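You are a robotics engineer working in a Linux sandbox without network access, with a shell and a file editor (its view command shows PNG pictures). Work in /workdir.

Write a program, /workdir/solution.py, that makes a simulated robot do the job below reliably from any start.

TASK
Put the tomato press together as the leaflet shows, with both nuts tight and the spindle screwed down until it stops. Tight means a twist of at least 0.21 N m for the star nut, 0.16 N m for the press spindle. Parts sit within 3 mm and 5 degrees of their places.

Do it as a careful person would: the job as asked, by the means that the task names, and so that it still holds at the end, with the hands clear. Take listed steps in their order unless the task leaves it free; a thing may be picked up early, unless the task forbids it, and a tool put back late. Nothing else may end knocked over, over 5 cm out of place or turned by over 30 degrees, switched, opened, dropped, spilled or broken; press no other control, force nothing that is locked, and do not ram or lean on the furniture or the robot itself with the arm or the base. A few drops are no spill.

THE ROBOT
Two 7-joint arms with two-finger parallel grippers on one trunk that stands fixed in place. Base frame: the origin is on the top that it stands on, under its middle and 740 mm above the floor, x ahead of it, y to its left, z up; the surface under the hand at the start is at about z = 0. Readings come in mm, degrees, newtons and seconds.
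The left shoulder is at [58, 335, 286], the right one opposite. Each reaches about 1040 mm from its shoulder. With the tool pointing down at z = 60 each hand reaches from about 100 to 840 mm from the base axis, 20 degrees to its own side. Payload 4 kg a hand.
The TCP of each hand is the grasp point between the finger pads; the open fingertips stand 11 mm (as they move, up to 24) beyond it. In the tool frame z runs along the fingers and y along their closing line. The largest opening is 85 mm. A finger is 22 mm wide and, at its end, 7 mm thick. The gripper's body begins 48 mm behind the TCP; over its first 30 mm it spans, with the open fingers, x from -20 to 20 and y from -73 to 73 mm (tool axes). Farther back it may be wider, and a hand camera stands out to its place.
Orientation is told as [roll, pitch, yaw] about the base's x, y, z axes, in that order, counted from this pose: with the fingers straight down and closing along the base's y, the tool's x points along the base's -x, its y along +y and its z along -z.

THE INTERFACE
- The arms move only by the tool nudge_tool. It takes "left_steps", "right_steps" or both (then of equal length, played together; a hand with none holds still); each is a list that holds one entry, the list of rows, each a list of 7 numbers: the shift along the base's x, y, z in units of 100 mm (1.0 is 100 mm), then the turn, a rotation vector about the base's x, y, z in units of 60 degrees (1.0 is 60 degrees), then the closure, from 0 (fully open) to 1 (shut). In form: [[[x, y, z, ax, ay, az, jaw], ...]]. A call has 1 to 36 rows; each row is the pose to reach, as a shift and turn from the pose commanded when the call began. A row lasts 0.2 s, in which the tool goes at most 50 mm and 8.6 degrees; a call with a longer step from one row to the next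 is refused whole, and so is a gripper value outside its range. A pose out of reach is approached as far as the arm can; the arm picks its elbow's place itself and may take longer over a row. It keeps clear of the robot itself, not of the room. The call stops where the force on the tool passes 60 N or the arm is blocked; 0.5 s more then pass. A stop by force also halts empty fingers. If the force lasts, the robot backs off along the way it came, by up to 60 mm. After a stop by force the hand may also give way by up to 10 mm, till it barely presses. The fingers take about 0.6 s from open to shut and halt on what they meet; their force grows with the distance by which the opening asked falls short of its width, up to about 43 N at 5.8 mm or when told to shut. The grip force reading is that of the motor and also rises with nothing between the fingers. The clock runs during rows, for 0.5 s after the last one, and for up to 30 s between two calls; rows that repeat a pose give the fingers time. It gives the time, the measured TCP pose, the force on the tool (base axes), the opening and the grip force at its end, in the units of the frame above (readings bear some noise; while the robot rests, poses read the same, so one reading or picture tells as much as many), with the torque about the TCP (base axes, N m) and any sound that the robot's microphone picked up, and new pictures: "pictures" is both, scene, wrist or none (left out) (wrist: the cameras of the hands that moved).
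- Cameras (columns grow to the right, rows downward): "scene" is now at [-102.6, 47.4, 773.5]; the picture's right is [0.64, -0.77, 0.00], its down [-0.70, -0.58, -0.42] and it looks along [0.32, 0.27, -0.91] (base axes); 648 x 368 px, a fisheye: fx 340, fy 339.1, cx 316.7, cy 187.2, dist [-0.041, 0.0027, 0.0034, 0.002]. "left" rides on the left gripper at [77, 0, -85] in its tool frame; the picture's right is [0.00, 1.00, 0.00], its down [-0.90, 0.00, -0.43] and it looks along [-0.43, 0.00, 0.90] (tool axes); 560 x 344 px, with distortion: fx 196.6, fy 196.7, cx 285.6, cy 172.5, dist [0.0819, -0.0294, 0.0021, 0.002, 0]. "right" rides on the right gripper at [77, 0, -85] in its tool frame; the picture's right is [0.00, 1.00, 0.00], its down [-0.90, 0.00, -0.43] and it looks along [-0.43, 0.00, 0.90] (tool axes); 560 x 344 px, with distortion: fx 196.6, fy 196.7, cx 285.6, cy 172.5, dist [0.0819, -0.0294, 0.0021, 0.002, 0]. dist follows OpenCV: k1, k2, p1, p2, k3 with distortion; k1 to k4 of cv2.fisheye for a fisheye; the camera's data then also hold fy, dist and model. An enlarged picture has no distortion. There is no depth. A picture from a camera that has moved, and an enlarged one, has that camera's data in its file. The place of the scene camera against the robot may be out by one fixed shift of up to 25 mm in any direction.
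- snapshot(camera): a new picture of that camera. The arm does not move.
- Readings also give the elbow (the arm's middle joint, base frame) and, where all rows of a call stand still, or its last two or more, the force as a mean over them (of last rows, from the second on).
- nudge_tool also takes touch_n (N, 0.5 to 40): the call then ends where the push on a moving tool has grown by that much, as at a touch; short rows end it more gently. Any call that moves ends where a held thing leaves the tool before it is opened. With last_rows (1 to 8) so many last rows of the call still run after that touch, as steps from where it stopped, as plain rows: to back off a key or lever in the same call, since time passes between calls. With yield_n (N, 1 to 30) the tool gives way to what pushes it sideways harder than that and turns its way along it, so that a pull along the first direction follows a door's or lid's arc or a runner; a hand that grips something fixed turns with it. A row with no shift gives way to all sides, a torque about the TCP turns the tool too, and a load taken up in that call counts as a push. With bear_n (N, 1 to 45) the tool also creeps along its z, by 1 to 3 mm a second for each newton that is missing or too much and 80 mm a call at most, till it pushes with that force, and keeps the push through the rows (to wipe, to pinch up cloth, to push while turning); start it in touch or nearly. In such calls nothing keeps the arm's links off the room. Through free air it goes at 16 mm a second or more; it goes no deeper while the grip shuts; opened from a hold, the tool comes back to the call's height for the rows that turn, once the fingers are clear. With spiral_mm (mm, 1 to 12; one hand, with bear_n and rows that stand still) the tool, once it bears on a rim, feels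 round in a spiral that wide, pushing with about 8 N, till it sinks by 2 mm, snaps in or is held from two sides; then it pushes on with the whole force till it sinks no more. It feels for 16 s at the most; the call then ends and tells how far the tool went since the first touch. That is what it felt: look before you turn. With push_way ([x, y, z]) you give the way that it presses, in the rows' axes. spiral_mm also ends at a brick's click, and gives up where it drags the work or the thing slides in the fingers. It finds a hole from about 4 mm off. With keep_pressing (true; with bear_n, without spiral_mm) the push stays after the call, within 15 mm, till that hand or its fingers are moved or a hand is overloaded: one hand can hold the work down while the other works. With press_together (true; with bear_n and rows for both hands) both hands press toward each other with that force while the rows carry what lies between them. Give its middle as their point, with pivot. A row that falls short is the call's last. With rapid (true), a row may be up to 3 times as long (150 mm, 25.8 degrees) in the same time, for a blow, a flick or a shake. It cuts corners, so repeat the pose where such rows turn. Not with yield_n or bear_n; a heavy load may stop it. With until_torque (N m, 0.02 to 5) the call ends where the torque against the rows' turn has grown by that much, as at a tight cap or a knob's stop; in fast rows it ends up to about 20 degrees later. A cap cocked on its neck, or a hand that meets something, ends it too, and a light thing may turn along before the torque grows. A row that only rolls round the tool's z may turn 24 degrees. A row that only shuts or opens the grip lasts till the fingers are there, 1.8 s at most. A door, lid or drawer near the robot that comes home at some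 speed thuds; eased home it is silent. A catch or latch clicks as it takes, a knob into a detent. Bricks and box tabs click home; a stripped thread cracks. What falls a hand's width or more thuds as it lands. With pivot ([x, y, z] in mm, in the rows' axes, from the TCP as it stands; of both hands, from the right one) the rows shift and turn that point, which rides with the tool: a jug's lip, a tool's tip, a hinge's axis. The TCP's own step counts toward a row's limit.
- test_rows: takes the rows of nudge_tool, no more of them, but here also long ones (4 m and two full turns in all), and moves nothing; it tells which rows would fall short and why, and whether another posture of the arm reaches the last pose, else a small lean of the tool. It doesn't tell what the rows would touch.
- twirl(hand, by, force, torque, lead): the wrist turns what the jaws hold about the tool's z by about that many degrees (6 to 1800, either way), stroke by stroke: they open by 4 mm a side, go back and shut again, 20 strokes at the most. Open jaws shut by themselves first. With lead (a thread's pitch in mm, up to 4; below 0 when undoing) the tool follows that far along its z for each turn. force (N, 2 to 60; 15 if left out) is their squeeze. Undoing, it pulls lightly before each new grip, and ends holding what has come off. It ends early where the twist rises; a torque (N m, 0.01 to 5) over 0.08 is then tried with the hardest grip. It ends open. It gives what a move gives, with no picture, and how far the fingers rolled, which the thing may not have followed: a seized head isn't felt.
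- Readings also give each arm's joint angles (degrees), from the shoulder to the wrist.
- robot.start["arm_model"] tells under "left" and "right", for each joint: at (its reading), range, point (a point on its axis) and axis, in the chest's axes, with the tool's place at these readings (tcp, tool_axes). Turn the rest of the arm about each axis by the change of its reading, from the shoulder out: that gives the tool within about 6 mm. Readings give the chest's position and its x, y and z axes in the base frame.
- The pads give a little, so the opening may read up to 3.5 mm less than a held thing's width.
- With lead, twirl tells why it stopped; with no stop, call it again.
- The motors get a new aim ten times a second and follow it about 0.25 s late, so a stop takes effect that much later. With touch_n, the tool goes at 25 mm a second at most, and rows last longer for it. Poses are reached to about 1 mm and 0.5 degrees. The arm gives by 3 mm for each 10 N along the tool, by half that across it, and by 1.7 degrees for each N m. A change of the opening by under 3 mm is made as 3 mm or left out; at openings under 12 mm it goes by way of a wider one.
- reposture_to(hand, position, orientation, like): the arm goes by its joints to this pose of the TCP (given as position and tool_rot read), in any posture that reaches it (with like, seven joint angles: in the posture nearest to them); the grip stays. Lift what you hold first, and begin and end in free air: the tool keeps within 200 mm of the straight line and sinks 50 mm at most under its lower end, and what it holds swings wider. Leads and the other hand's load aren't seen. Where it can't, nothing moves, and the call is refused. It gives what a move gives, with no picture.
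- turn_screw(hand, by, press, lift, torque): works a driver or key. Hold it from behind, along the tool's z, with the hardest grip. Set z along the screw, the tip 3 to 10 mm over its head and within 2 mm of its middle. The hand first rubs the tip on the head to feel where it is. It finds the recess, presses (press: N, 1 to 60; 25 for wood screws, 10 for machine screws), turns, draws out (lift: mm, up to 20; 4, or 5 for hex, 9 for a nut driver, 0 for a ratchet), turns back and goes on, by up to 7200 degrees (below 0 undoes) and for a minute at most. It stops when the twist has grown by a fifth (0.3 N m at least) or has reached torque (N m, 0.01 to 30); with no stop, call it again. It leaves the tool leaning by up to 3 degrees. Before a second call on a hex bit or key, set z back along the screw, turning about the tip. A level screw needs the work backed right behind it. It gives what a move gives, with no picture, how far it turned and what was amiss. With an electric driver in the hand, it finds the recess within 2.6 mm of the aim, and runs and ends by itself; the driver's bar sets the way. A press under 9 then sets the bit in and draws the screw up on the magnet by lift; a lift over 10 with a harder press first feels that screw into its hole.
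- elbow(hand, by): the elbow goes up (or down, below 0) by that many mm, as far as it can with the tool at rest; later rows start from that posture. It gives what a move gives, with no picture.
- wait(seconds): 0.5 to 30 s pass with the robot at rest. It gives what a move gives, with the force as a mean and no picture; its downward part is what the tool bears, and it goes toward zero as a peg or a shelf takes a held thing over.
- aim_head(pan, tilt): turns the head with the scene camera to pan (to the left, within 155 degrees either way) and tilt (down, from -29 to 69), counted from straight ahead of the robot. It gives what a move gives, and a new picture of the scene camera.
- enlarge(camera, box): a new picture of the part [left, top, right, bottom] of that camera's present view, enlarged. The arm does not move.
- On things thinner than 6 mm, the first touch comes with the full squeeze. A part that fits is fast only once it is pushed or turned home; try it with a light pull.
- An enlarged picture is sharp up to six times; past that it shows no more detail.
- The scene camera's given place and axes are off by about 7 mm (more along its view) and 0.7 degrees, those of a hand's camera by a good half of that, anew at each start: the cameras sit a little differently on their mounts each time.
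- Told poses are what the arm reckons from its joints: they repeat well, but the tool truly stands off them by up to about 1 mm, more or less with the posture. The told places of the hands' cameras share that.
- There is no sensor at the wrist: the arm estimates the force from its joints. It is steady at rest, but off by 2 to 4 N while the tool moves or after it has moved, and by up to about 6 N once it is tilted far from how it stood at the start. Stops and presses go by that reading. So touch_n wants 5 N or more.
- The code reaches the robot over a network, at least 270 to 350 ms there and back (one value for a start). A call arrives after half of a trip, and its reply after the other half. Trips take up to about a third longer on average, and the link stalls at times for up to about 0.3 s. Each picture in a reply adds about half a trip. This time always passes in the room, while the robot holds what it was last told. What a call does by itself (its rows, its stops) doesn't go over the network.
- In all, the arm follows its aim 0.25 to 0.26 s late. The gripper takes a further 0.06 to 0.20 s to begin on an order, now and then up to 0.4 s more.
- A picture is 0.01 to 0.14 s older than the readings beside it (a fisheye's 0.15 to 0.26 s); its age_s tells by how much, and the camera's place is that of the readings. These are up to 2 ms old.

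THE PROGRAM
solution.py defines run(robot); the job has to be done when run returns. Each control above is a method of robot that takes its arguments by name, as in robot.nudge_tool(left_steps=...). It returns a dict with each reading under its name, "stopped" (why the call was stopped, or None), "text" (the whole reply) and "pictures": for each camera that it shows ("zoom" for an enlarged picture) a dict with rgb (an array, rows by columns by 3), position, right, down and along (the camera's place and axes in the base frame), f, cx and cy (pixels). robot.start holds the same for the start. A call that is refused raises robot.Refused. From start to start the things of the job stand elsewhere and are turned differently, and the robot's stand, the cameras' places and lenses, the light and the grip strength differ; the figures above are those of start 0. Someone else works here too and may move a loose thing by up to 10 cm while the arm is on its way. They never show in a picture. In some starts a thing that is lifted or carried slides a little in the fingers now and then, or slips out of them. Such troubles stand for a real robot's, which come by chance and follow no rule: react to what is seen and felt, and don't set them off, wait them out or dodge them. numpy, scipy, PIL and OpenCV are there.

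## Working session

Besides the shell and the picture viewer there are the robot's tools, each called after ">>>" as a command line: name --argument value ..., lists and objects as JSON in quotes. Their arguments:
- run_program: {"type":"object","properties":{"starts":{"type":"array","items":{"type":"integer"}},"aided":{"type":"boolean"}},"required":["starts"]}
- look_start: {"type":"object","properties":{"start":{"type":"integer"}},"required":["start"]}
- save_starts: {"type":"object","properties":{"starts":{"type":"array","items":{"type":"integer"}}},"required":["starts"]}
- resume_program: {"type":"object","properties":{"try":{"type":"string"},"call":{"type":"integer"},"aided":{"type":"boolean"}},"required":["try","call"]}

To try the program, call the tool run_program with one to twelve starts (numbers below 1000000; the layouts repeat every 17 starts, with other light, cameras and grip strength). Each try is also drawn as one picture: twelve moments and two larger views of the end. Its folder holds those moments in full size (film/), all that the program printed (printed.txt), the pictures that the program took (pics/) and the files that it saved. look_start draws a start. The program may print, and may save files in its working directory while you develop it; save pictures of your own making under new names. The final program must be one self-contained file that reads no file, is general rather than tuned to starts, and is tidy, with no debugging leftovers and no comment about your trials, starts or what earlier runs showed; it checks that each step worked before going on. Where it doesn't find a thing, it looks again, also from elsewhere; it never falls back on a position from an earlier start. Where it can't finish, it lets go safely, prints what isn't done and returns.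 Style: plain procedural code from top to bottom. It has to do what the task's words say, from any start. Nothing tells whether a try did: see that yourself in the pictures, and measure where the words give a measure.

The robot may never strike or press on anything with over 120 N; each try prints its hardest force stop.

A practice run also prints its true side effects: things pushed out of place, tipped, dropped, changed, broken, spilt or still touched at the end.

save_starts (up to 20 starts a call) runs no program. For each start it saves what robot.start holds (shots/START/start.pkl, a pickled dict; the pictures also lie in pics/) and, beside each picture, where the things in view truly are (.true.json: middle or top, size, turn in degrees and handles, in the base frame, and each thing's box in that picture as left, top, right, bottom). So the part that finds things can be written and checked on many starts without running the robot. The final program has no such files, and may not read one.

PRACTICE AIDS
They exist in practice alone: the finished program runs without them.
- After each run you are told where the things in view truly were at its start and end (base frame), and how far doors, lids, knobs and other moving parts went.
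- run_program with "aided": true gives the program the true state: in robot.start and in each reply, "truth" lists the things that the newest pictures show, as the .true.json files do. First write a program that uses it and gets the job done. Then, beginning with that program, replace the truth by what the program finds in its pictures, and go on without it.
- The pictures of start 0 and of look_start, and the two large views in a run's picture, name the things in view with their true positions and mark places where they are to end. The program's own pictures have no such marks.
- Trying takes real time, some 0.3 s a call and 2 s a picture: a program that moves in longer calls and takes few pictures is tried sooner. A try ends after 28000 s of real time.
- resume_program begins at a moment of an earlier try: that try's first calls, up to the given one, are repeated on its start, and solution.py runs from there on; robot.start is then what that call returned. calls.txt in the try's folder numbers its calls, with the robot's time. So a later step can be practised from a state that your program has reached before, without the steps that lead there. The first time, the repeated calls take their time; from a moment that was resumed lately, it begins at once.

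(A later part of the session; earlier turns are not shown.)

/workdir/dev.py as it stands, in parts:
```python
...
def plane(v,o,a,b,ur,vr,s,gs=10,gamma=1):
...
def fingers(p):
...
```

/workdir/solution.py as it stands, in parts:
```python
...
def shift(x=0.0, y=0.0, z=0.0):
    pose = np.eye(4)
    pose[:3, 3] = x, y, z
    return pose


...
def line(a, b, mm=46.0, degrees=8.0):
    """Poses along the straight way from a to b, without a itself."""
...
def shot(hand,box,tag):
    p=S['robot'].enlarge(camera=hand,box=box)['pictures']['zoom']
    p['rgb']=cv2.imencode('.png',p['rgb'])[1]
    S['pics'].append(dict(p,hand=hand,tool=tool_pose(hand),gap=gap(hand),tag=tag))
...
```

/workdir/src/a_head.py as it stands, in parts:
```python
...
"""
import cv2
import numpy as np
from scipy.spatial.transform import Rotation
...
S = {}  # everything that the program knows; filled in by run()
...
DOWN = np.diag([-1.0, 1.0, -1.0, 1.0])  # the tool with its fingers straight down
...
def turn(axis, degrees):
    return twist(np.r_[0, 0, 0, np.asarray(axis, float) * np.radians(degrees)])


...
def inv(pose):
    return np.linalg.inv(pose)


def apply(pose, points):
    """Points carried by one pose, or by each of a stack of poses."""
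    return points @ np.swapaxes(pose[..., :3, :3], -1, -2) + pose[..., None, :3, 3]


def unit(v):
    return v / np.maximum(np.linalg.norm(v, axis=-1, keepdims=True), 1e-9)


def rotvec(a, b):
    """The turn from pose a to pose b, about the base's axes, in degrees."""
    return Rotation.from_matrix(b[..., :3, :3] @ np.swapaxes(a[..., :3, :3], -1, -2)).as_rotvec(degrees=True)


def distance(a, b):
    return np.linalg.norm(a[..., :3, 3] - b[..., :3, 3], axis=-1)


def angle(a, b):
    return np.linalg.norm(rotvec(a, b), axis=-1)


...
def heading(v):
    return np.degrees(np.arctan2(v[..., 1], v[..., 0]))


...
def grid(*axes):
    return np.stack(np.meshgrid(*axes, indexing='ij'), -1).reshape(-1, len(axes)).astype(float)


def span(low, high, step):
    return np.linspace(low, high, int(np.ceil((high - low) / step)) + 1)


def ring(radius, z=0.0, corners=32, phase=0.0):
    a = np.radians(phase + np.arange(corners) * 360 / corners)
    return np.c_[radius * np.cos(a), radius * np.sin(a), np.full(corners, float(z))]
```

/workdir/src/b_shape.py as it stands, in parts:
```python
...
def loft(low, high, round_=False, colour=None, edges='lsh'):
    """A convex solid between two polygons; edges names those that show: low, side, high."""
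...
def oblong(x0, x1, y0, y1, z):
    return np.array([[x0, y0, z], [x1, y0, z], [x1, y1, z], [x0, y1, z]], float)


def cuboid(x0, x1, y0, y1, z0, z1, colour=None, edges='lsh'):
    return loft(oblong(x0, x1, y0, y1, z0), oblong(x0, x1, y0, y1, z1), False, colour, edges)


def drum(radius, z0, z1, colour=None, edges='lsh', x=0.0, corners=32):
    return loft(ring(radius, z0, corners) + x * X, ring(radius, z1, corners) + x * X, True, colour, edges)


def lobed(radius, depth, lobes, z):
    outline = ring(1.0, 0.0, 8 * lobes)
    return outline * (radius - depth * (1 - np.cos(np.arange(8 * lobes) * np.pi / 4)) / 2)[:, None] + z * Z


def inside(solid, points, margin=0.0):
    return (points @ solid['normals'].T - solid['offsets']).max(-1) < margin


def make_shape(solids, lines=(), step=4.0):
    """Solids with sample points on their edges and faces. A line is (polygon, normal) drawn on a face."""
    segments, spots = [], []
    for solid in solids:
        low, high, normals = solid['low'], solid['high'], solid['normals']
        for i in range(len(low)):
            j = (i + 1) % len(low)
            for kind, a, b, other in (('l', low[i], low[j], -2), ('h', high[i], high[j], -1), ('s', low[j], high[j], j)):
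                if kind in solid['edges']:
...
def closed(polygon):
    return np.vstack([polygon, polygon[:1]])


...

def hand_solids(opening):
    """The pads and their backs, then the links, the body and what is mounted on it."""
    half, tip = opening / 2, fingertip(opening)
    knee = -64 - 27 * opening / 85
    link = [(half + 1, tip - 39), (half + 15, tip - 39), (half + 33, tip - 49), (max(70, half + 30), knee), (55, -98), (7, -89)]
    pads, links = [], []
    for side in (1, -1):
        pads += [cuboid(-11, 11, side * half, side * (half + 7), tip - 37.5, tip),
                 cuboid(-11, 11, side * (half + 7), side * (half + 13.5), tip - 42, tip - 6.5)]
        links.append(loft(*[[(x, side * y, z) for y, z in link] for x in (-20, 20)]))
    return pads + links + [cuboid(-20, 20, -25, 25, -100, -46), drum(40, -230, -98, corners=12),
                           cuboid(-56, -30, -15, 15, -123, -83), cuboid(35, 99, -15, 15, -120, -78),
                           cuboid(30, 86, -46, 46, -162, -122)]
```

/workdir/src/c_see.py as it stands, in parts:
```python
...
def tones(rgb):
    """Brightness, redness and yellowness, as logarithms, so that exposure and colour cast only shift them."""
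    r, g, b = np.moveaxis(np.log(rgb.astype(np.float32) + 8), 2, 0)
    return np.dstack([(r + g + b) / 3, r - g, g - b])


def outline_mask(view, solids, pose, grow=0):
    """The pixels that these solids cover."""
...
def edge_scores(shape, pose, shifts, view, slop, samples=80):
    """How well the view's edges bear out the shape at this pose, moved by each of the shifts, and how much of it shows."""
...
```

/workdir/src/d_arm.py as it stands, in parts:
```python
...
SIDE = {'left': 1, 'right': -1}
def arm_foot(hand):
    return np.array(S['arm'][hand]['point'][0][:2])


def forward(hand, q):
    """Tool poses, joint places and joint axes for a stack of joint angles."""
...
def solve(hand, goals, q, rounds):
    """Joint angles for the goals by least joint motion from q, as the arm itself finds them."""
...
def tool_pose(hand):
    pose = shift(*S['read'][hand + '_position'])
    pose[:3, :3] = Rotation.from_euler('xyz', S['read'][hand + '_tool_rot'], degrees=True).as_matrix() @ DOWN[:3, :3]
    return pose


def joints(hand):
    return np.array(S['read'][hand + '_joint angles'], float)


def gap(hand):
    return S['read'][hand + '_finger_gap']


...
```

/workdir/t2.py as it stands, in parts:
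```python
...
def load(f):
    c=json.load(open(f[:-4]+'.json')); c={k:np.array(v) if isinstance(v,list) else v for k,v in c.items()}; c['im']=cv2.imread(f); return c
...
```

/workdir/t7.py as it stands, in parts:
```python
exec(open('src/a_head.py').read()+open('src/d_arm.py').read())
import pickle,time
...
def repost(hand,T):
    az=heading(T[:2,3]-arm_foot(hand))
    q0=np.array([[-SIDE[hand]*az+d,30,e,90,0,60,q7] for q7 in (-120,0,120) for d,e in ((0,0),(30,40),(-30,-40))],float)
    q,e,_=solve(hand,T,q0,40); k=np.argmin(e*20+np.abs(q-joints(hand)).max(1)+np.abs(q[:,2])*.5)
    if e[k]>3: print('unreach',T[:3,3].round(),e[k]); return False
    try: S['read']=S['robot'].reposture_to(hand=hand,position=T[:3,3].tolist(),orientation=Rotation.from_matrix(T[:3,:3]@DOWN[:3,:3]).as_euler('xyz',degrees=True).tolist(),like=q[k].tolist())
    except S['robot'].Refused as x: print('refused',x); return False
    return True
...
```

View /workdir/pics/a.png

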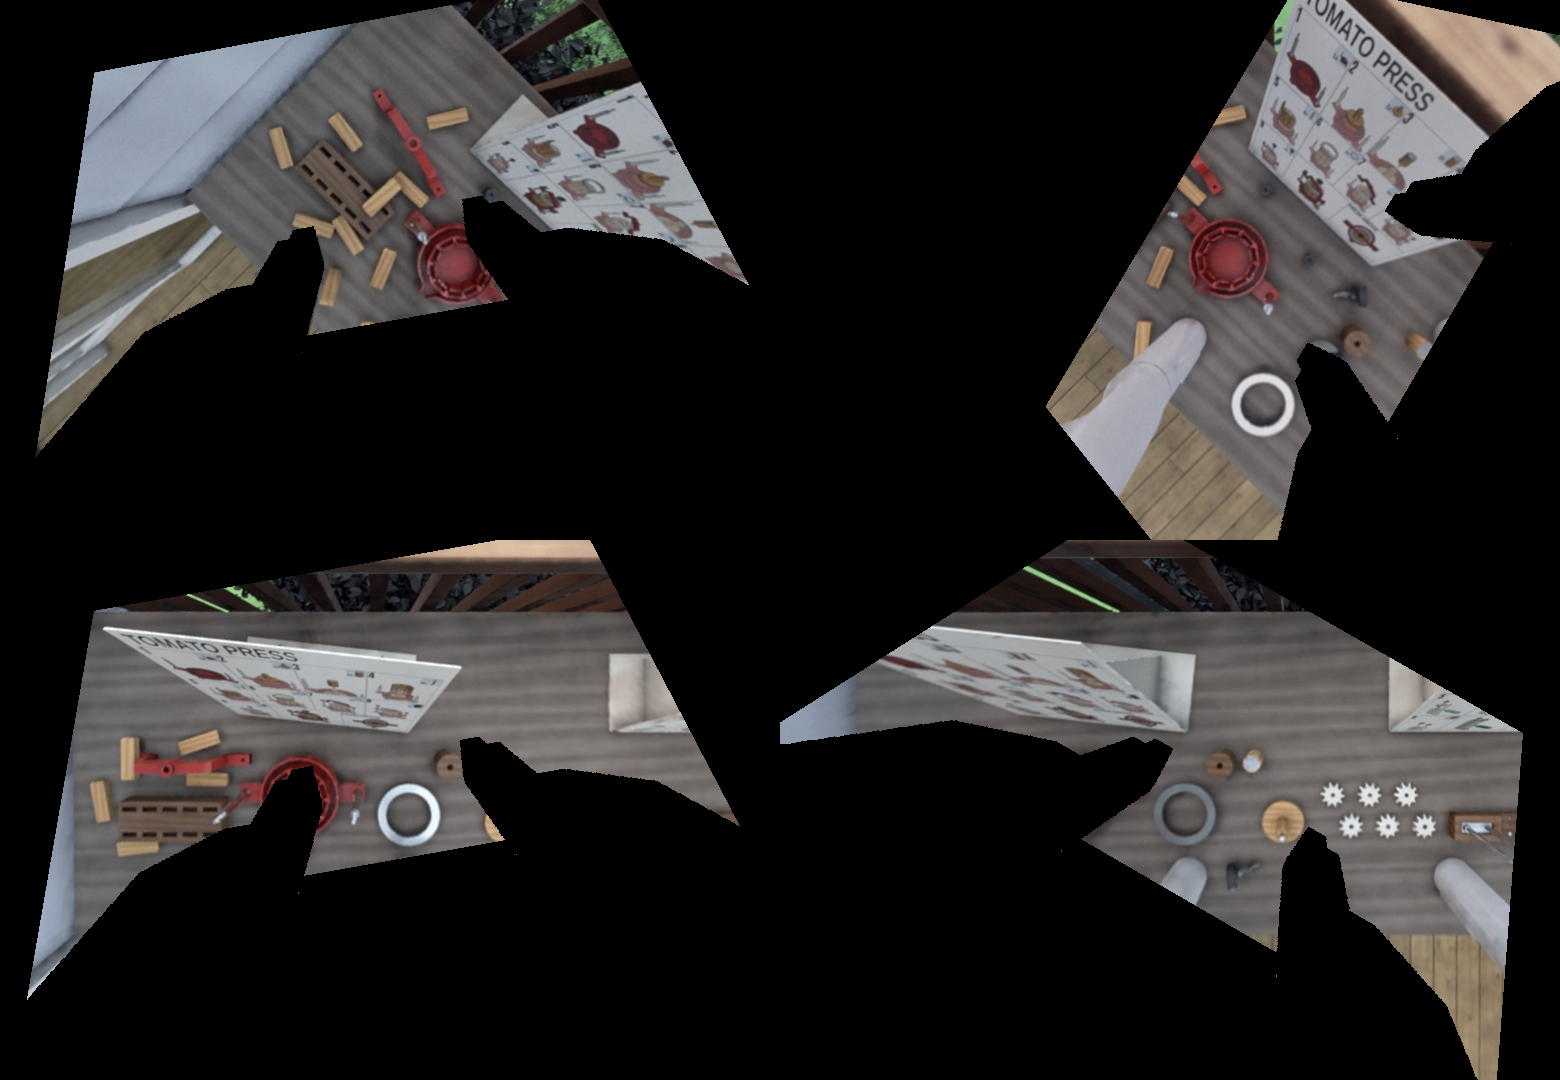

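```bash
cd /workdir
python3 - <<'EOF'
s=open('src/b_shape.py').read()
s=s.replace('''def lobed(''','''def slab(profile, half_width, colour=None, edges='lsh'):
    """A solid with this outline in the x-z plane."""
    return loft(*[[(x, y, z) for x, z in profile] for y in (-half_width, half_width)], False, colour, edges)


def lobed(''')
s=s.replace('''def make_shape(''','''def skin(solids, step):
    """Points all over these solids, about a step apart."""
    points = []
    for solid in solids:
        low, high = solid['low'], solid['high']
        outlines = [low + part * (high - low) for part in span(0, 1, step / np.linalg.norm(high - low, axis=1).max())]
        for cap in (low, high):
            size = np.linalg.norm(cap - cap.mean(0), axis=1).mean()
            outlines += [cap + part * (cap.mean(0) - cap) for part in span(0, 1, 1.3 * step / size)[1:]]
        dense = np.vstack([low, high] + [a + span(0, 1, step / (np.linalg.norm(b - a) + 1e-6))[:, None] * (b - a)
                                         for outline in outlines for a, b in zip(outline, np.roll(outline, -1, 0))])
        points.append(dense[np.unique(np.round(dense / (0.8 * step)), axis=0, return_index=True)[1]])
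    points = np.vstack(points)
    return points[~np.any([inside(solid, points, -0.5) for solid in solids], 0)]


def make_shape(''')
s=s.replace('''def hand_solids(opening):
    """The pads and their backs, then the links, the body and what is mounted on it."""''','''def hand_solids(opening):
    """Two pads with their backs, two links, the palm, then the body and what is mounted on it."""''')
s+='''

@functools.cache
def hand_points(opening):
    """Points on the hand, and the room that each needs around it."""
    solids = hand_solids(opening)
    groups = [skin(solids[:4], 7.5), skin(solids[4:7], 14), skin(solids[7:], 22)]
    return np.vstack(groups), np.repeat([0.0, 2.0, 5.0], [len(group) for group in groups])
'''
open('src/b_shape.py','w').write(s)
s=open('src/a_head.py').read()
s=s.replace('import cv2\n','import functools\n\nimport cv2\n')
open('src/a_head.py','w').write(s)
EOF
cat > src/e_parts.py <<'EOF'


# ---------------------------------------------------------------- the things

FLOOR = 20.0  # the inside of the base, above the table
POCKET = 61.2  # from the base's middle to that of a pocket
POST = 135.0  # from the base's middle to a post
POST_TOP = 88.2
TABLE_DEPTH = 814.0


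def circle(radius, z, corners=16, x=0.0):
    return closed(ring(radius, z, corners) + x * X), Z


def base_shape():
    """x runs along the posts and the spout points along -y."""
    solids = [drum(92, 0, 32, 'red', '', corners=24), drum(72, 32, 42, None, '', corners=10),
              cuboid(-20, 20, -114, -88, 0, 31, None, '')]
    lines = [(ring(radius, 32.3, 24, -75)[:-1], Z) for radius in (92.3, 87.7)] + [circle(73.7, 42.5, 10)]
    for k in range(10):
        outer, tab = np.array([[67.5, -18, 42.5], [67.5, 18, 42.5]]), closed(oblong(52, 54.9, -13.2, 13.2, 42.4))
        lines += [(apply(turn(Z, 18 + 36 * k), polygon), Z) for polygon in (outer, tab)]
    for side in (1, -1):
        solids += [cuboid(side * 92, side * 151, -22.4, 22.4, 0, 13.6, 'red', 'h'),
                   drum(9, 13.6, POST_TOP, None, 'sh', side * POST, 16), drum(3.9, POST_TOP, 112.1, None, 'sh', side * POST, 12)]
        lines.append((np.array([[side * 23.3, -87, 32.3], [side * 9.5, -113, 32.3]]), Z))
    return make_shape(solids, lines)


def yoke_shape():
    solids, lines = [drum(15.8, 39, 64, 'red', corners=24)], [circle(7.7, 64)]
    for side in (1, -1):
        solids += [cuboid(side * 96, side * 150, -13.1, 13.1, 0, 11.8, 'red'),
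                   slab([(side * x, z) for x, z in ((84, 0), (98, 0), (88, 49), (78, 55.5), (78, 40))], 11.3, 'red'),
                   slab([(side * x, z) for x, z in ((10, 40), (78, 40), (78, 55.5), (10, 59.8))], 11.3, 'red', 'lh')]
        lines.append(circle(4.3, 11.8, 12, side * POST))
    return make_shape(solids, lines, 3)


def hoop_shape():
    """Segments of a ring; only the round edges show."""
    outer, inner = closed(ring(74.3, 0, 24)), closed(ring(55.5, 0, 24))
    sections = [np.array([a + 12 * Z, b, b + 16 * Z, a + 16 * Z]) for a, b in zip(inner, outer)]
    shape = make_shape([drum(74, 0, 16, corners=48)], [circle(55.5, 16, 48)])
    return dict(shape, solids=[loft(a, b) for a, b in zip(sections[:-1], sections[1:])])


def stave_shape():
    """x runs across its width and z along its length."""
    ends = [loft(oblong(-16, 16, -5, 5, side * 46), oblong(-14.2, 14.2, -3.2, 3.2, side * 50), edges='sh') for side in (1, -1)]
    shape = make_shape([cuboid(-16, 16, -5, 5, -46, 46, 'wood')] + ends, step=2.5)
    return dict(shape, solids=[cuboid(-15.9, 15.9, -4.9, 4.9, -48, 48)])


def rack_shape():
    slots = [(closed(oblong(x - 17.2, x + 17.2, y - 6, y + 6, 26)), Z) for x, y in grid(span(-96, 96, 48), [-30, 30])]
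    return make_shape([cuboid(-121.7, 121.7, -48, 48, 0, 26, 'brown')], slots)


def leaflet_shape():
    """The board leans back along x from its front edge."""
    board = np.array([[0, -210, 1], [0, 210, 1], [143, 210, 265], [143, -210, 265.0]])
    return make_shape([slab([(0, 0), (190, 0), (143, 264)], 210, None, '')], [(closed(board), np.array([-0.5, 0, 0.87]))], 8)


def room_shape():
    """From the table's rear corner at the wall: x runs to the railing and y into the wall."""
    return make_shape([cuboid(-1500, 1500, 0, 900, -100, 2000), cuboid(TABLE_DEPTH + 15, TABLE_DEPTH + 200, -3000, 0, -100, 320)], step=500)


def finger_marks():
    """Edges of the open gripper that its own camera sees."""
    marks = [[[11, 44, 6], [11, 44, -26.5], [11, 49.1, -26.5], [11, 49.1, 7.3], [11, 44, 7.3]],
             [[-11, 42.6, 6], [-11, 42.6, -20]], [[7, 42.6, 11.1], [-6, 42.6, 11.1]],
             [[11, 0, -51], [11, 7.8, -48.9], [11, 15.1, -48.9], [11, 15.1, -51.4]],
             closed(ring(1.33, 0, 8))[:, [2, 0, 1]] + [11, 33.7, -53.5]]
    return make_shape([cuboid(-1, 1, -1, 1, -200, -199, None, '')],
                      [(np.array(mark, float) * [1, side, 1], X) for mark in marks for side in (1, -1)], 1.5)


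SHAPES = dict(
    base=base_shape(), yoke=yoke_shape(), hoop=hoop_shape(), stave=stave_shape(), rack=rack_shape(),
    leaflet=leaflet_shape(), room=room_shape(),
    plate=make_shape([drum(50.5, 0, 12.2, 'wood'), drum(16, 12.2, 55, 'wood'), drum(6, 55, 66, None, 'ls', corners=16)],
                     [circle(4.5, 68)], 2.5),
    block=make_shape([drum(20, 0, 43, 'wood'), drum(17, 43, 44.8, 'steel', 'h')], step=2),
    holder=make_shape([drum(30, 0, 35, 'brown')], [circle(7.5, 35)], 3),
    nut=make_shape([drum(8.5, 0, 8, None, 'ls', corners=16), drum(14.3, 8, 22, 'dark')], [circle(3.9, 22, 12)], 1.5),
    spindle=make_shape([drum(6, 0, 50, None, 'ls', corners=16), drum(10, 50, 57.4, None, '', corners=12),
                        drum(25.7, 57.4, 71.4, 'dark'), drum(23, 71.4, 74, None, 'h')], step=2))
EOF
cat >> src/d_arm.py <<'EOF'


def command(name, **arguments):
    S['read'] = getattr(S['robot'], name)(**arguments)
    return S['read']


def play(hand, poses, **options):
    """Send the hand through these poses. Returns why it stopped short, if it did."""
    poses = np.array(poses)
    while len(poses):
        start = tool_pose(hand)
        rows = np.c_[(poses[:36, :3, 3] - start[:3, 3]) / 100, rotvec(start, poses[:36]) / 60]
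        steps = np.diff(np.vstack([np.zeros(6), rows]), axis=0)
        allowed = (np.linalg.norm(steps[:, :3], axis=1) < 0.499) & (np.linalg.norm(steps[:, 3:], axis=1) < 0.143)
        count = np.r_[allowed, False].argmin()
        if not count:
            return 'the arm fell short'
        rows = np.c_[rows[:count], np.full(count, S['jaw'][hand])]
        if command('nudge_tool', **{hand + '_steps': [rows.tolist()]}, **options)['stopped']:
            return S['read']['stopped']
        poses = poses[count:]
    return None


def aim_jaws(hand, opening):
    """The opening that the hand takes up during its next move."""
    S['jaw'][hand] = float(np.clip(1 - opening / 85, 0, 1))


def set_jaws(hand, opening):
    aim_jaws(hand, opening)
    play(hand, [tool_pose(hand)] * 2)
EOF
cat > src/f_move.py <<'EOF'


# ---------------------------------------------------------------- room to move

def room_at(points, skip=(), most=30.0):
    """How far points are from the nearest thing on the table, up to the most."""
    flat = points.reshape(-1, 3).astype(np.float32)
    room = np.full(len(flat), most, np.float32)
    low, high = flat.min(0), flat.max(0)
    for thing in S['things']:
        shape, pose = SHAPES[thing['kind']], thing['pose']
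        corners = apply(pose, shape['corners'])
        first, last = corners.min(0) - most, corners.max(0) + most
        if any(thing is other for other in skip) or thing.get('hand') or (first > high).any() or (last < low).any():
            continue
        near = np.flatnonzero(flat[:, 2] < last[2])
        near = near[((flat[near] > first) & (flat[near] < last)).all(1)]
        local = apply(inv(pose).astype(np.float32), flat[near])
        for solid in shape['solids']:
            close = np.flatnonzero(np.square(local - solid['middle']).sum(1) < (solid['radius'] + most) ** 2)
            apart = (solid['normals'] @ local[close].T - solid['offsets'][:, None]).max(0)
            room[near[close]] = np.minimum(room[near[close]], apart)
    return room.reshape(points.shape[:-1])


def from_rod(points, a, b):
    """How far points are from the straight line between a and b."""
    along = (((points - a) * (b - a)).sum(-1) / np.square(b - a).sum(-1)).clip(0, 1)
    return np.linalg.norm(points - a - along[..., None] * (b - a), axis=-1)


def room_from_robot(points, hand, own_column=True):
    """How far points are from the trunk, the arms' columns and the other arm."""
    other = 'left' if hand == 'right' else 'right'
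    tool, places, _ = forward(other, joints(other)[None])
    rods = [(np.zeros(3), 900 * Z, 40), (places[0, 1], places[0, 3], 55), (places[0, 3], places[0, 5], 55),
            (places[0, 5], tool[0, :3, 3], 90)]
    rods += [(np.r_[arm_foot(h), 0], np.r_[arm_foot(h), 300], 47) for h in [other] + [hand] * own_column]
    low, high = points.reshape(-1, 3).min(0) - 130, points.reshape(-1, 3).max(0) + 130
    return np.min([np.full(points.shape[:-1], 99.0)]
                  + [from_rod(points, a, b) - radius for a, b, radius in rods
                     if (np.maximum(a, b) > low).all() and (np.minimum(a, b) < high).all()], 0)


def hand_room(hand, poses, opening, skip=()):
    """The least room around the hand at each of these poses."""
    points, needs = hand_points(int(round(opening)))
    points = apply(poses, points)
    room = np.minimum(room_at(points, skip), room_from_robot(points[:, ::3], hand).min(1)[:, None]) - needs
    return np.minimum(room.min(1), np.where(needs > 0, points[..., 2] - needs, 99).min(1))


@functools.cache
def thing_points(kind):
    return skin(SHAPES[kind]['solids'], 9)


def load_room(hand, thing, poses, skip=()):
    """The least room around a carried thing at each of these poses of it."""
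    points = apply(poses, thing_points(thing['kind']))
    return np.minimum(room_at(points, [thing, *skip]), room_from_robot(points, hand)).min(1)


def arm_room(hand, places):
    """The least room around the arm's links, for a stack of joint places."""
    parts = span(0, 1, 0.125)[:, None]
    links = [places[:, None, a] + parts * (places[:, None, b] - places[:, None, a]) for a, b in ((1, 3), (3, 5), (5, 6))]
    points = np.concatenate(links, 1)
    room = np.minimum(np.minimum(room_at(points, most=80), points[..., 2]), room_from_robot(points, hand, False))
    column = from_rod(links[2], np.r_[arm_foot(hand), 0], np.r_[arm_foot(hand), 300]) - 47
    return np.minimum(room.min(1), column.min(1)) - 50


# ---------------------------------------------------------------- travel

def to_polar(hand, poses):
    """Bearing and distance from the arm's foot, height, the fingers' lean (two parts) and the roll about them."""
    out = poses[..., :2, 3] - arm_foot(hand)
    bearing = heading(out)
    local = Rotation.from_rotvec(-bearing[..., None] * Z, degrees=True).as_matrix() @ poses[..., :3, :3]
    swing = unit(np.cross(-Z, local[..., 2])) * np.degrees(np.arccos(-local[..., 2, 2:].clip(-1, 1)))
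    upright = Rotation.from_rotvec(-swing, degrees=True).as_matrix() @ local
    return np.stack([bearing, np.linalg.norm(out, axis=-1), poses[..., 2, 3], swing[..., 0], swing[..., 1],
                     heading(upright[..., 0])], -1)


def from_polar(hand, polar):
    """The poses for a stack of such figures; at no roll the camera is on the outer side."""
    polar = np.array(polar, float)
    turns = [polar[:, :1] * Z, polar[:, 3:6] * [1, 1, 0], (polar[:, 5:] + 180) * Z]
    bearing, swing, roll = (Rotation.from_rotvec(t, degrees=True).as_matrix() for t in turns)
    poses = np.tile(np.eye(4), (len(polar), 1, 1))
    poses[:, :3, :3] = bearing @ swing @ roll @ DOWN[:3, :3]
    poses[:, :3, 3] = np.r_[arm_foot(hand), 0] + bearing[:, :, 0] * polar[:, 1:2] + polar[:, 2:3] * Z
    return poses


def postures(hand, poses):
    """Elbow-up joint angles for these poses, and what each costs; a pose out of reach costs 999."""
    polar = to_polar(hand, poses)
    q = np.tile([0.0, 30, 0, 90, 0, 60, 0], (len(poses), 1))
    q[:, 0], q[:, 6] = -SIDE[hand] * polar[:, 0], SIDE[hand] * polar[:, 5].clip(-150, 150)
    q, miss, places = solve(hand, poses, q, 14)
    limits = np.array(S['arm'][hand]['range'])
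    spare = np.minimum(q - limits[:, 0], limits[:, 1] - q)
    cost = np.maximum(0, 1 - spare / [20, 20, 100, 30, 60, 20, 25]).sum(1) + np.maximum(0, 1 - arm_room(hand, places) / 25)
    return q, np.where((miss < 0.5) & (spare.min(1) > 4) & (arm_room(hand, places) > 4), cost, 999)


def route(hand, start, goal, height, spin):
    """Poses from the start up to the height, round the arm's foot and down to the goal, eased at each corner."""
    first, last = to_polar(hand, start), to_polar(hand, goal)
    last[5] += 360 * spin
    stops = [first, last] if height is None else [first, np.r_[first[:2], height, first[3:]], np.r_[last[:2], height, last[3:]], last]
    poses = []
    for a, b in zip(stops[:-1], stops[1:]):
        fine = from_polar(hand, a + span(0, 1, 0.025)[:, None] * (b - a))
        length = np.r_[0, np.cumsum(np.maximum(distance(fine[:-1], fine[1:]) / 44, angle(fine[:-1], fine[1:]) / 7.4))]
        if length[-1] > 0.005:
            steps = np.r_[0.4, np.ones(max(0, int(np.ceil(length[-1] - 1.25)))), 0.6, 0.25]
            parts = np.interp(np.cumsum(steps) / steps.sum() * length[-1], length, span(0, 1, 0.025))
            poses += list(from_polar(hand, a + parts[:, None] * (b - a)))
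    return np.array(poses or [goal])


def follows(hand, poses, q):
    """The joint angles after these poses if the arm can follow them from q, else None."""
    q, trail = q[None], []
    for pose in poses:
        q, miss, places = solve(hand, pose, q, 3)
        if miss[0] > 1.5:
            return None
        trail.append(places[0])
    return q[0] if arm_room(hand, np.array(trail)).min() > 0 else None


def way_room(hand, poses):
    """The least room around the hand and its load at each pose."""
    room = np.minimum(hand_room(hand, poses, max(gap(hand), 85 * (1 - S['jaw'][hand]))), poses[:, 2, 3] - 20)
    thing = S['held'][hand]
    if thing:
        lowest = apply(poses @ thing['grip'], SHAPES[thing['kind']]['corners'])[..., 2].min(1)
        room = np.min([room, load_room(hand, thing, poses @ thing['grip']), lowest], 0)
    return room


def find_route(hand, goal, then=()):
    """The shortest clear route to the goal from which the arm can go on through further poses, or None."""
    start = tool_pose(hand)
    top = max(start[2, 3], goal[2, 3])
    roll = to_polar(hand, goal)[5] - to_polar(hand, start)[5]
    routes = [route(hand, start, goal, height, spin) for spin in (-1, 0, 1) if abs(roll + 360 * spin) < 370
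              for height in [None, top] + [h for h in (130, 190, 260, 340, 420) if h > top + 20]]
    at_start, at_goal = way_room(hand, np.array([start, goal]))
    for poses in sorted(routes, key=len):
        gone = [0.25 * distance(poses, end) + 0.25 * angle(poses, end) for end in (start, goal)]
        needs = np.minimum(np.minimum(min(at_start, 6) - 2 + gone[0], min(at_goal, 6) - 2 + gone[1]), 16)
        if (way_room(hand, poses) >= needs).all() and follows(hand, [*poses, *then], joints(hand)) is not None:
            return poses
    return None


def travel(hand, goal, then=()):
    """Take the hand to the goal through free air. Returns whether it got there."""
    poses = find_route(hand, goal, then)
    if poses is None:
        unwind(hand, goal)
        poses = find_route(hand, goal, then)
    return poses is not None and not play(hand, poses) and distance(tool_pose(hand), goal) < 6


def unwind(hand, goal):
    """High over the table, bring the arm into the elbow-up posture that leads to the goal."""
    here, there = to_polar(hand, tool_pose(hand)), to_polar(hand, goal)
    high = from_polar(hand, [[here[0], np.clip(here[1], 330, 450), 450, 0, -15, roll] for roll in (here[5], there[5].clip(-140, 140))])
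    poses = find_route(hand, high[0])
    if poses is not None:
        play(hand, poses)
    if tool_pose(hand)[2, 3] > 300:
        orientation = Rotation.from_matrix(high[1, :3, :3] @ DOWN[:3, :3]).as_euler('xyz', degrees=True)
        try:
            command('reposture_to', hand=hand, position=high[1, :3, 3].tolist(), orientation=orientation.tolist(),
                    like=postures(hand, high[1:])[0][0].tolist())
        except S['robot'].Refused:
            pass
EOF
cat > t17.py <<'EOF'
from dev import *
d=pickle.load(open('shots/11/start.pkl','rb'))
S.update(read=d,arm=d['arm_model'],chest=np.array(d['chest position']),things=[],held=dict(left=None,right=None),jaw=dict(left=0,right=0))
for h in ('left','right'):
    P=np.array([[20,450,100,0,0,r] for r in (-150,-60,0,60,150)]+[[20,450,100,0,-40,0],[20,450,100,40,0,0]],float)
    T=from_polar(h,P); print(np.abs(to_polar(h,T)-P).max(), T[5,:3,2]); t=time.time(); q,c=postures(h,T); print(q,c,time.time()-t)
    t=time.time(); r=find_route(h,T[3]); print(len(r),time.time()-t, follows(h,r,joints(h)))
print(len(hand_points(40)[0]),{k:len(thing_points(k)) for k in ('stave','plate','yoke','hoop','nut')})
EOF
python3 t17.py
```

```text
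5.684341886080802e-14 [ 0.6   0.22 -0.77]
[[  11.     40.72   48.57  103.92  -37.77   53.03 -173.  ]
 [ -39.28   37.35  -28.95  101.87   23.7    46.92   38.86]
 [ -20.26   33.57   -0.1   102.66    0.08   43.76    0.12]
 [  -0.8    35.55   28.92  103.48  -22.69   46.8   -39.03]
 [ -49.95   43.49  -47.65  101.46   39.42   53.23  173.  ]
 [ -20.15   30.36    0.25  142.62    0.61  -32.98   -0.31]
 [  14.42   45.56   17.     97.21   29.83   57.91  -41.14]] [999.   0.   0.   0. 999. 999.   0.] 0.00978708267211914
16 0.05231308937072754 [-13.58  33.59   9.7  102.95  -7.7   44.09 -52.77]
5.684341886080802e-14 [ 0.6   0.22 -0.77]
[[  -9.91   43.48  -47.61  101.46   39.39   53.2   173.  ]
 [  39.23   35.55   28.91  103.48  -22.69   46.79  -39.06]
 [  19.77   33.57   -0.1   102.67    0.08   43.75    0.09]
 [   0.74   37.35  -28.94  101.86   23.7    46.92   38.84]
 [  51.06   40.75   48.61  103.92  -37.8    53.04 -173.  ]
 [  19.95   30.35    0.32  142.62    0.61  -32.98   -0.36]
 [ -14.49   46.56  -16.79   96.33  -29.62   57.95   41.41]] [999.   0.   0.   0. 999. 999.   0.] 0.009974956512451172
16 0.04108762741088867 [ 35.85  34.76  23.73 103.33 -18.67  45.78  77.27]
675 {'stave': 150, 'plate': 454, 'yoke': 558, 'hoop': 616, 'nut': 76}
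```

```bash
cd /workdir && sed -i 's/SIDE\[hand\] \* polar\[:, 5\].clip/-SIDE[hand] * polar[:, 5].clip/' src/f_move.py && cat > src/g_look.py <<'EOF'


# ---------------------------------------------------------------- looking

def camera_pose(picture):
    pose = shift(*picture['position'])
    pose[:3, :3] = np.array([picture['right'], picture['down'], picture['along']]).T
    return pose


def make_view(hand, picture, opening):
    """A picture with its camera's place; 'open' marks the pixels that the hand leaves free."""
    tool = camera_pose(picture) @ inv(S['told'][hand])
    camera = tool @ S['camera'][hand]
    view = dict(eye=camera[:3, 3], axes=camera[:3, :3], f=picture['f'], centre=np.array([picture['cx'], picture['cy']]) - 0.5,
                tone=tones(picture['rgb']), tool=tool, hand=hand)
    view['rgb'] = picture['rgb']  #dev
    view['open'] = np.pad(np.ones(np.array(picture['rgb'].shape[:2]) - 4, np.uint8), 2)
    if opening is not None:
        view['open'] &= 1 - outline_mask(view, hand_solids(opening)[:7] + [cuboid(0, 38, -24, 24, -100, -64)], tool, 2)
    return view


def look(hand, points=None):
    """A view from the hand's camera, enlarged so far that it still holds these points."""
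    lens = S['robot'].start['pictures'][hand]
    size = np.array(lens['rgb'].shape[1::-1])
    low, high = np.zeros(2), size
    if points is not None:
        local = apply(inv(tool_pose(hand) @ S['camera'][hand]), points)
        pixels = (1.03 * lens['f'] * local[:, :2] / np.maximum(local[:, 2:], 1) + [lens['cx'], lens['cy']]).clip(0, size)
        half = size / 2 * np.clip(((np.ptp(pixels, axis=0) + 8) / size).max(), 1 / 6, 1)
        middle = ((pixels.min(0) + pixels.max(0)) / 2).clip(half, size - half)
        low, high = middle - half, middle + half
    picture = S['robot'].enlarge(camera=hand, box=np.round(np.r_[low, high]).astype(int).tolist())['pictures']['zoom']
    keep(hand, picture)  #dev
    return make_view(hand, picture, gap(hand))


def true_camera(hand, picture):
    """Where the camera sits on the tool, from a picture of the open fingers."""
    view, marks = make_view(hand, picture, None), finger_marks()
    shifts = grid(*[span(-10, 10, 0.8)] * 3)
    best = shifts[edge_scores(marks, view['tool'], shifts @ view['tool'][:3, :3].T, view, 3, 200)[0].argmax()]
    seen, support = fit(marks, view['tool'] @ shift(*best), [view], [2, 2, 2, 0.15, 0.15, 0.15], reaches=(1, 0.7, 0.5, 0.4))
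    return inv(seen) @ view['tool'] @ S['camera'][hand], support
EOF
cat > devrun.py <<'EOF'
import pickle,time,sys
LOG=[]; PICS=[]
def log(*a):
    open('log.txt','a').write('%.0f '%S['read']['t']+' '.join(str(np.round(x,1)) if isinstance(x,(float,np.ndarray,np.floating)) else str(x) for x in a)+'\n')
def keep(hand,picture):
    p=dict(picture,hand=hand,gap=gap(hand),tool=tool_pose(hand),tag=S.get('tag'),t=S['read']['t'],camera=S['camera'][hand],told=S['told'][hand],q={h:joints(h) for h in SIDE},things=[dict(t) for t in S['things']])
    p['rgb']=cv2.imencode('.png',p['rgb'])[1]
    S['npic']=S.get('npic',-1)+1
    pickle.dump(p,open('views.pkl','ab'))
EOF
cat > x1.py <<'EOF'
def run(robot):
    S.update(robot=robot,read=robot.start,arm=robot.start['arm_model'],chest=np.array(robot.start['chest position']),things=[],held=dict(left=None,right=None),jaw=dict(left=0.,right=0.))
    S['told']={h:inv(tool_pose(h))@camera_pose(robot.start['pictures'][h]) for h in SIDE}; S['camera']=dict(S['told'])
    truth=robot.start['truth']; pickle.dump(truth,open('truth.pkl','wb'))
    for hand,looks in (('right',[(35,380,-10),(72,380,-5)]),('left',[(88,380,-20),(48,380,-25),(8,380,-15),(-35,360,-5),(-62,300,5)])):
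        S['tag']='fingers'; p=robot.enlarge(camera=hand,box=[135,150,435,334])['pictures']['zoom']; keep(hand,p)
        S['camera'][hand],s=true_camera(hand,p); log(hand,s,(inv(S['told'][hand])@S['camera'][hand])[:3,3])
        aim_jaws(hand,0)
        play(hand,line(tool_pose(hand),shift(0,0,430-tool_pose(hand)[2,3])@tool_pose(hand),44))
        for az,r,ln in looks:
            T=from_polar(hand,[[az,r,430,0,ln,0]])[0]
            ok=travel(hand,T); log(ok,distance(T,tool_pose(hand)),joints(hand)); S['tag']='survey'; look(hand)
        if hand=='right':
            S['tag']='shut'; keep(hand,robot.enlarge(camera=hand,box=[135,150,435,334])['pictures']['zoom'])
            S['tag']='trunk'; look(hand,grid([-120,100],[-100,100],[0,200]))
            travel(hand,from_polar(hand,[[0,300,430,0,0,0]])[0])
    b=[t for t in (truth['things'] if isinstance(truth,dict) else truth) if t['name']=='press base'][0]
    c=np.array(b['centre'][:2])+10.5*np.array([-np.sin(np.radians(b['yaw'])),np.cos(np.radians(b['yaw']))])
    p=to_polar(hand,shift(*c,0)@DOWN)
    travel(hand,from_polar(hand,[[p[0],p[1],430,0,0,0]])[0])
    for roll,lx in ((-135,0),(-45,0),(0,25),(0,-25),(45,0),(135,0)):
        T=from_polar(hand,[[p[0],p[1],30,lx,0,roll]])[0]@shift(0,0,-165)
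        ok=travel(hand,T); log(ok,distance(T,tool_pose(hand)),joints(hand)); S['tag']='base'; look(hand,ring(105,30)+np.r_[c,0])
    print('done',S['read']['t'])
EOF
cat > build.py <<'EOF'
"""build.py [FILE]: src/*.py (+ devrun.py + FILE) -> solution.py;  build.py final: strip dev lines"""
import sys,glob,re
a=sys.argv[1] if len(sys.argv)>1 else None
s=''.join(open(f).read() for f in sorted(glob.glob('/workdir/src/*.py')))
if a=='final': s=''.join(l for l in s.splitlines(True) if not l.rstrip().endswith('#dev'))
else: s+='\n'+open('/workdir/devrun.py').read()+(open(a).read() if a else '')
compile(s,'solution.py','exec'); open('/workdir/solution.py','w').write(s); print(len(s.splitlines()),'lines')
EOF
python3 build.py x1.py
```

```text
832 lines
```

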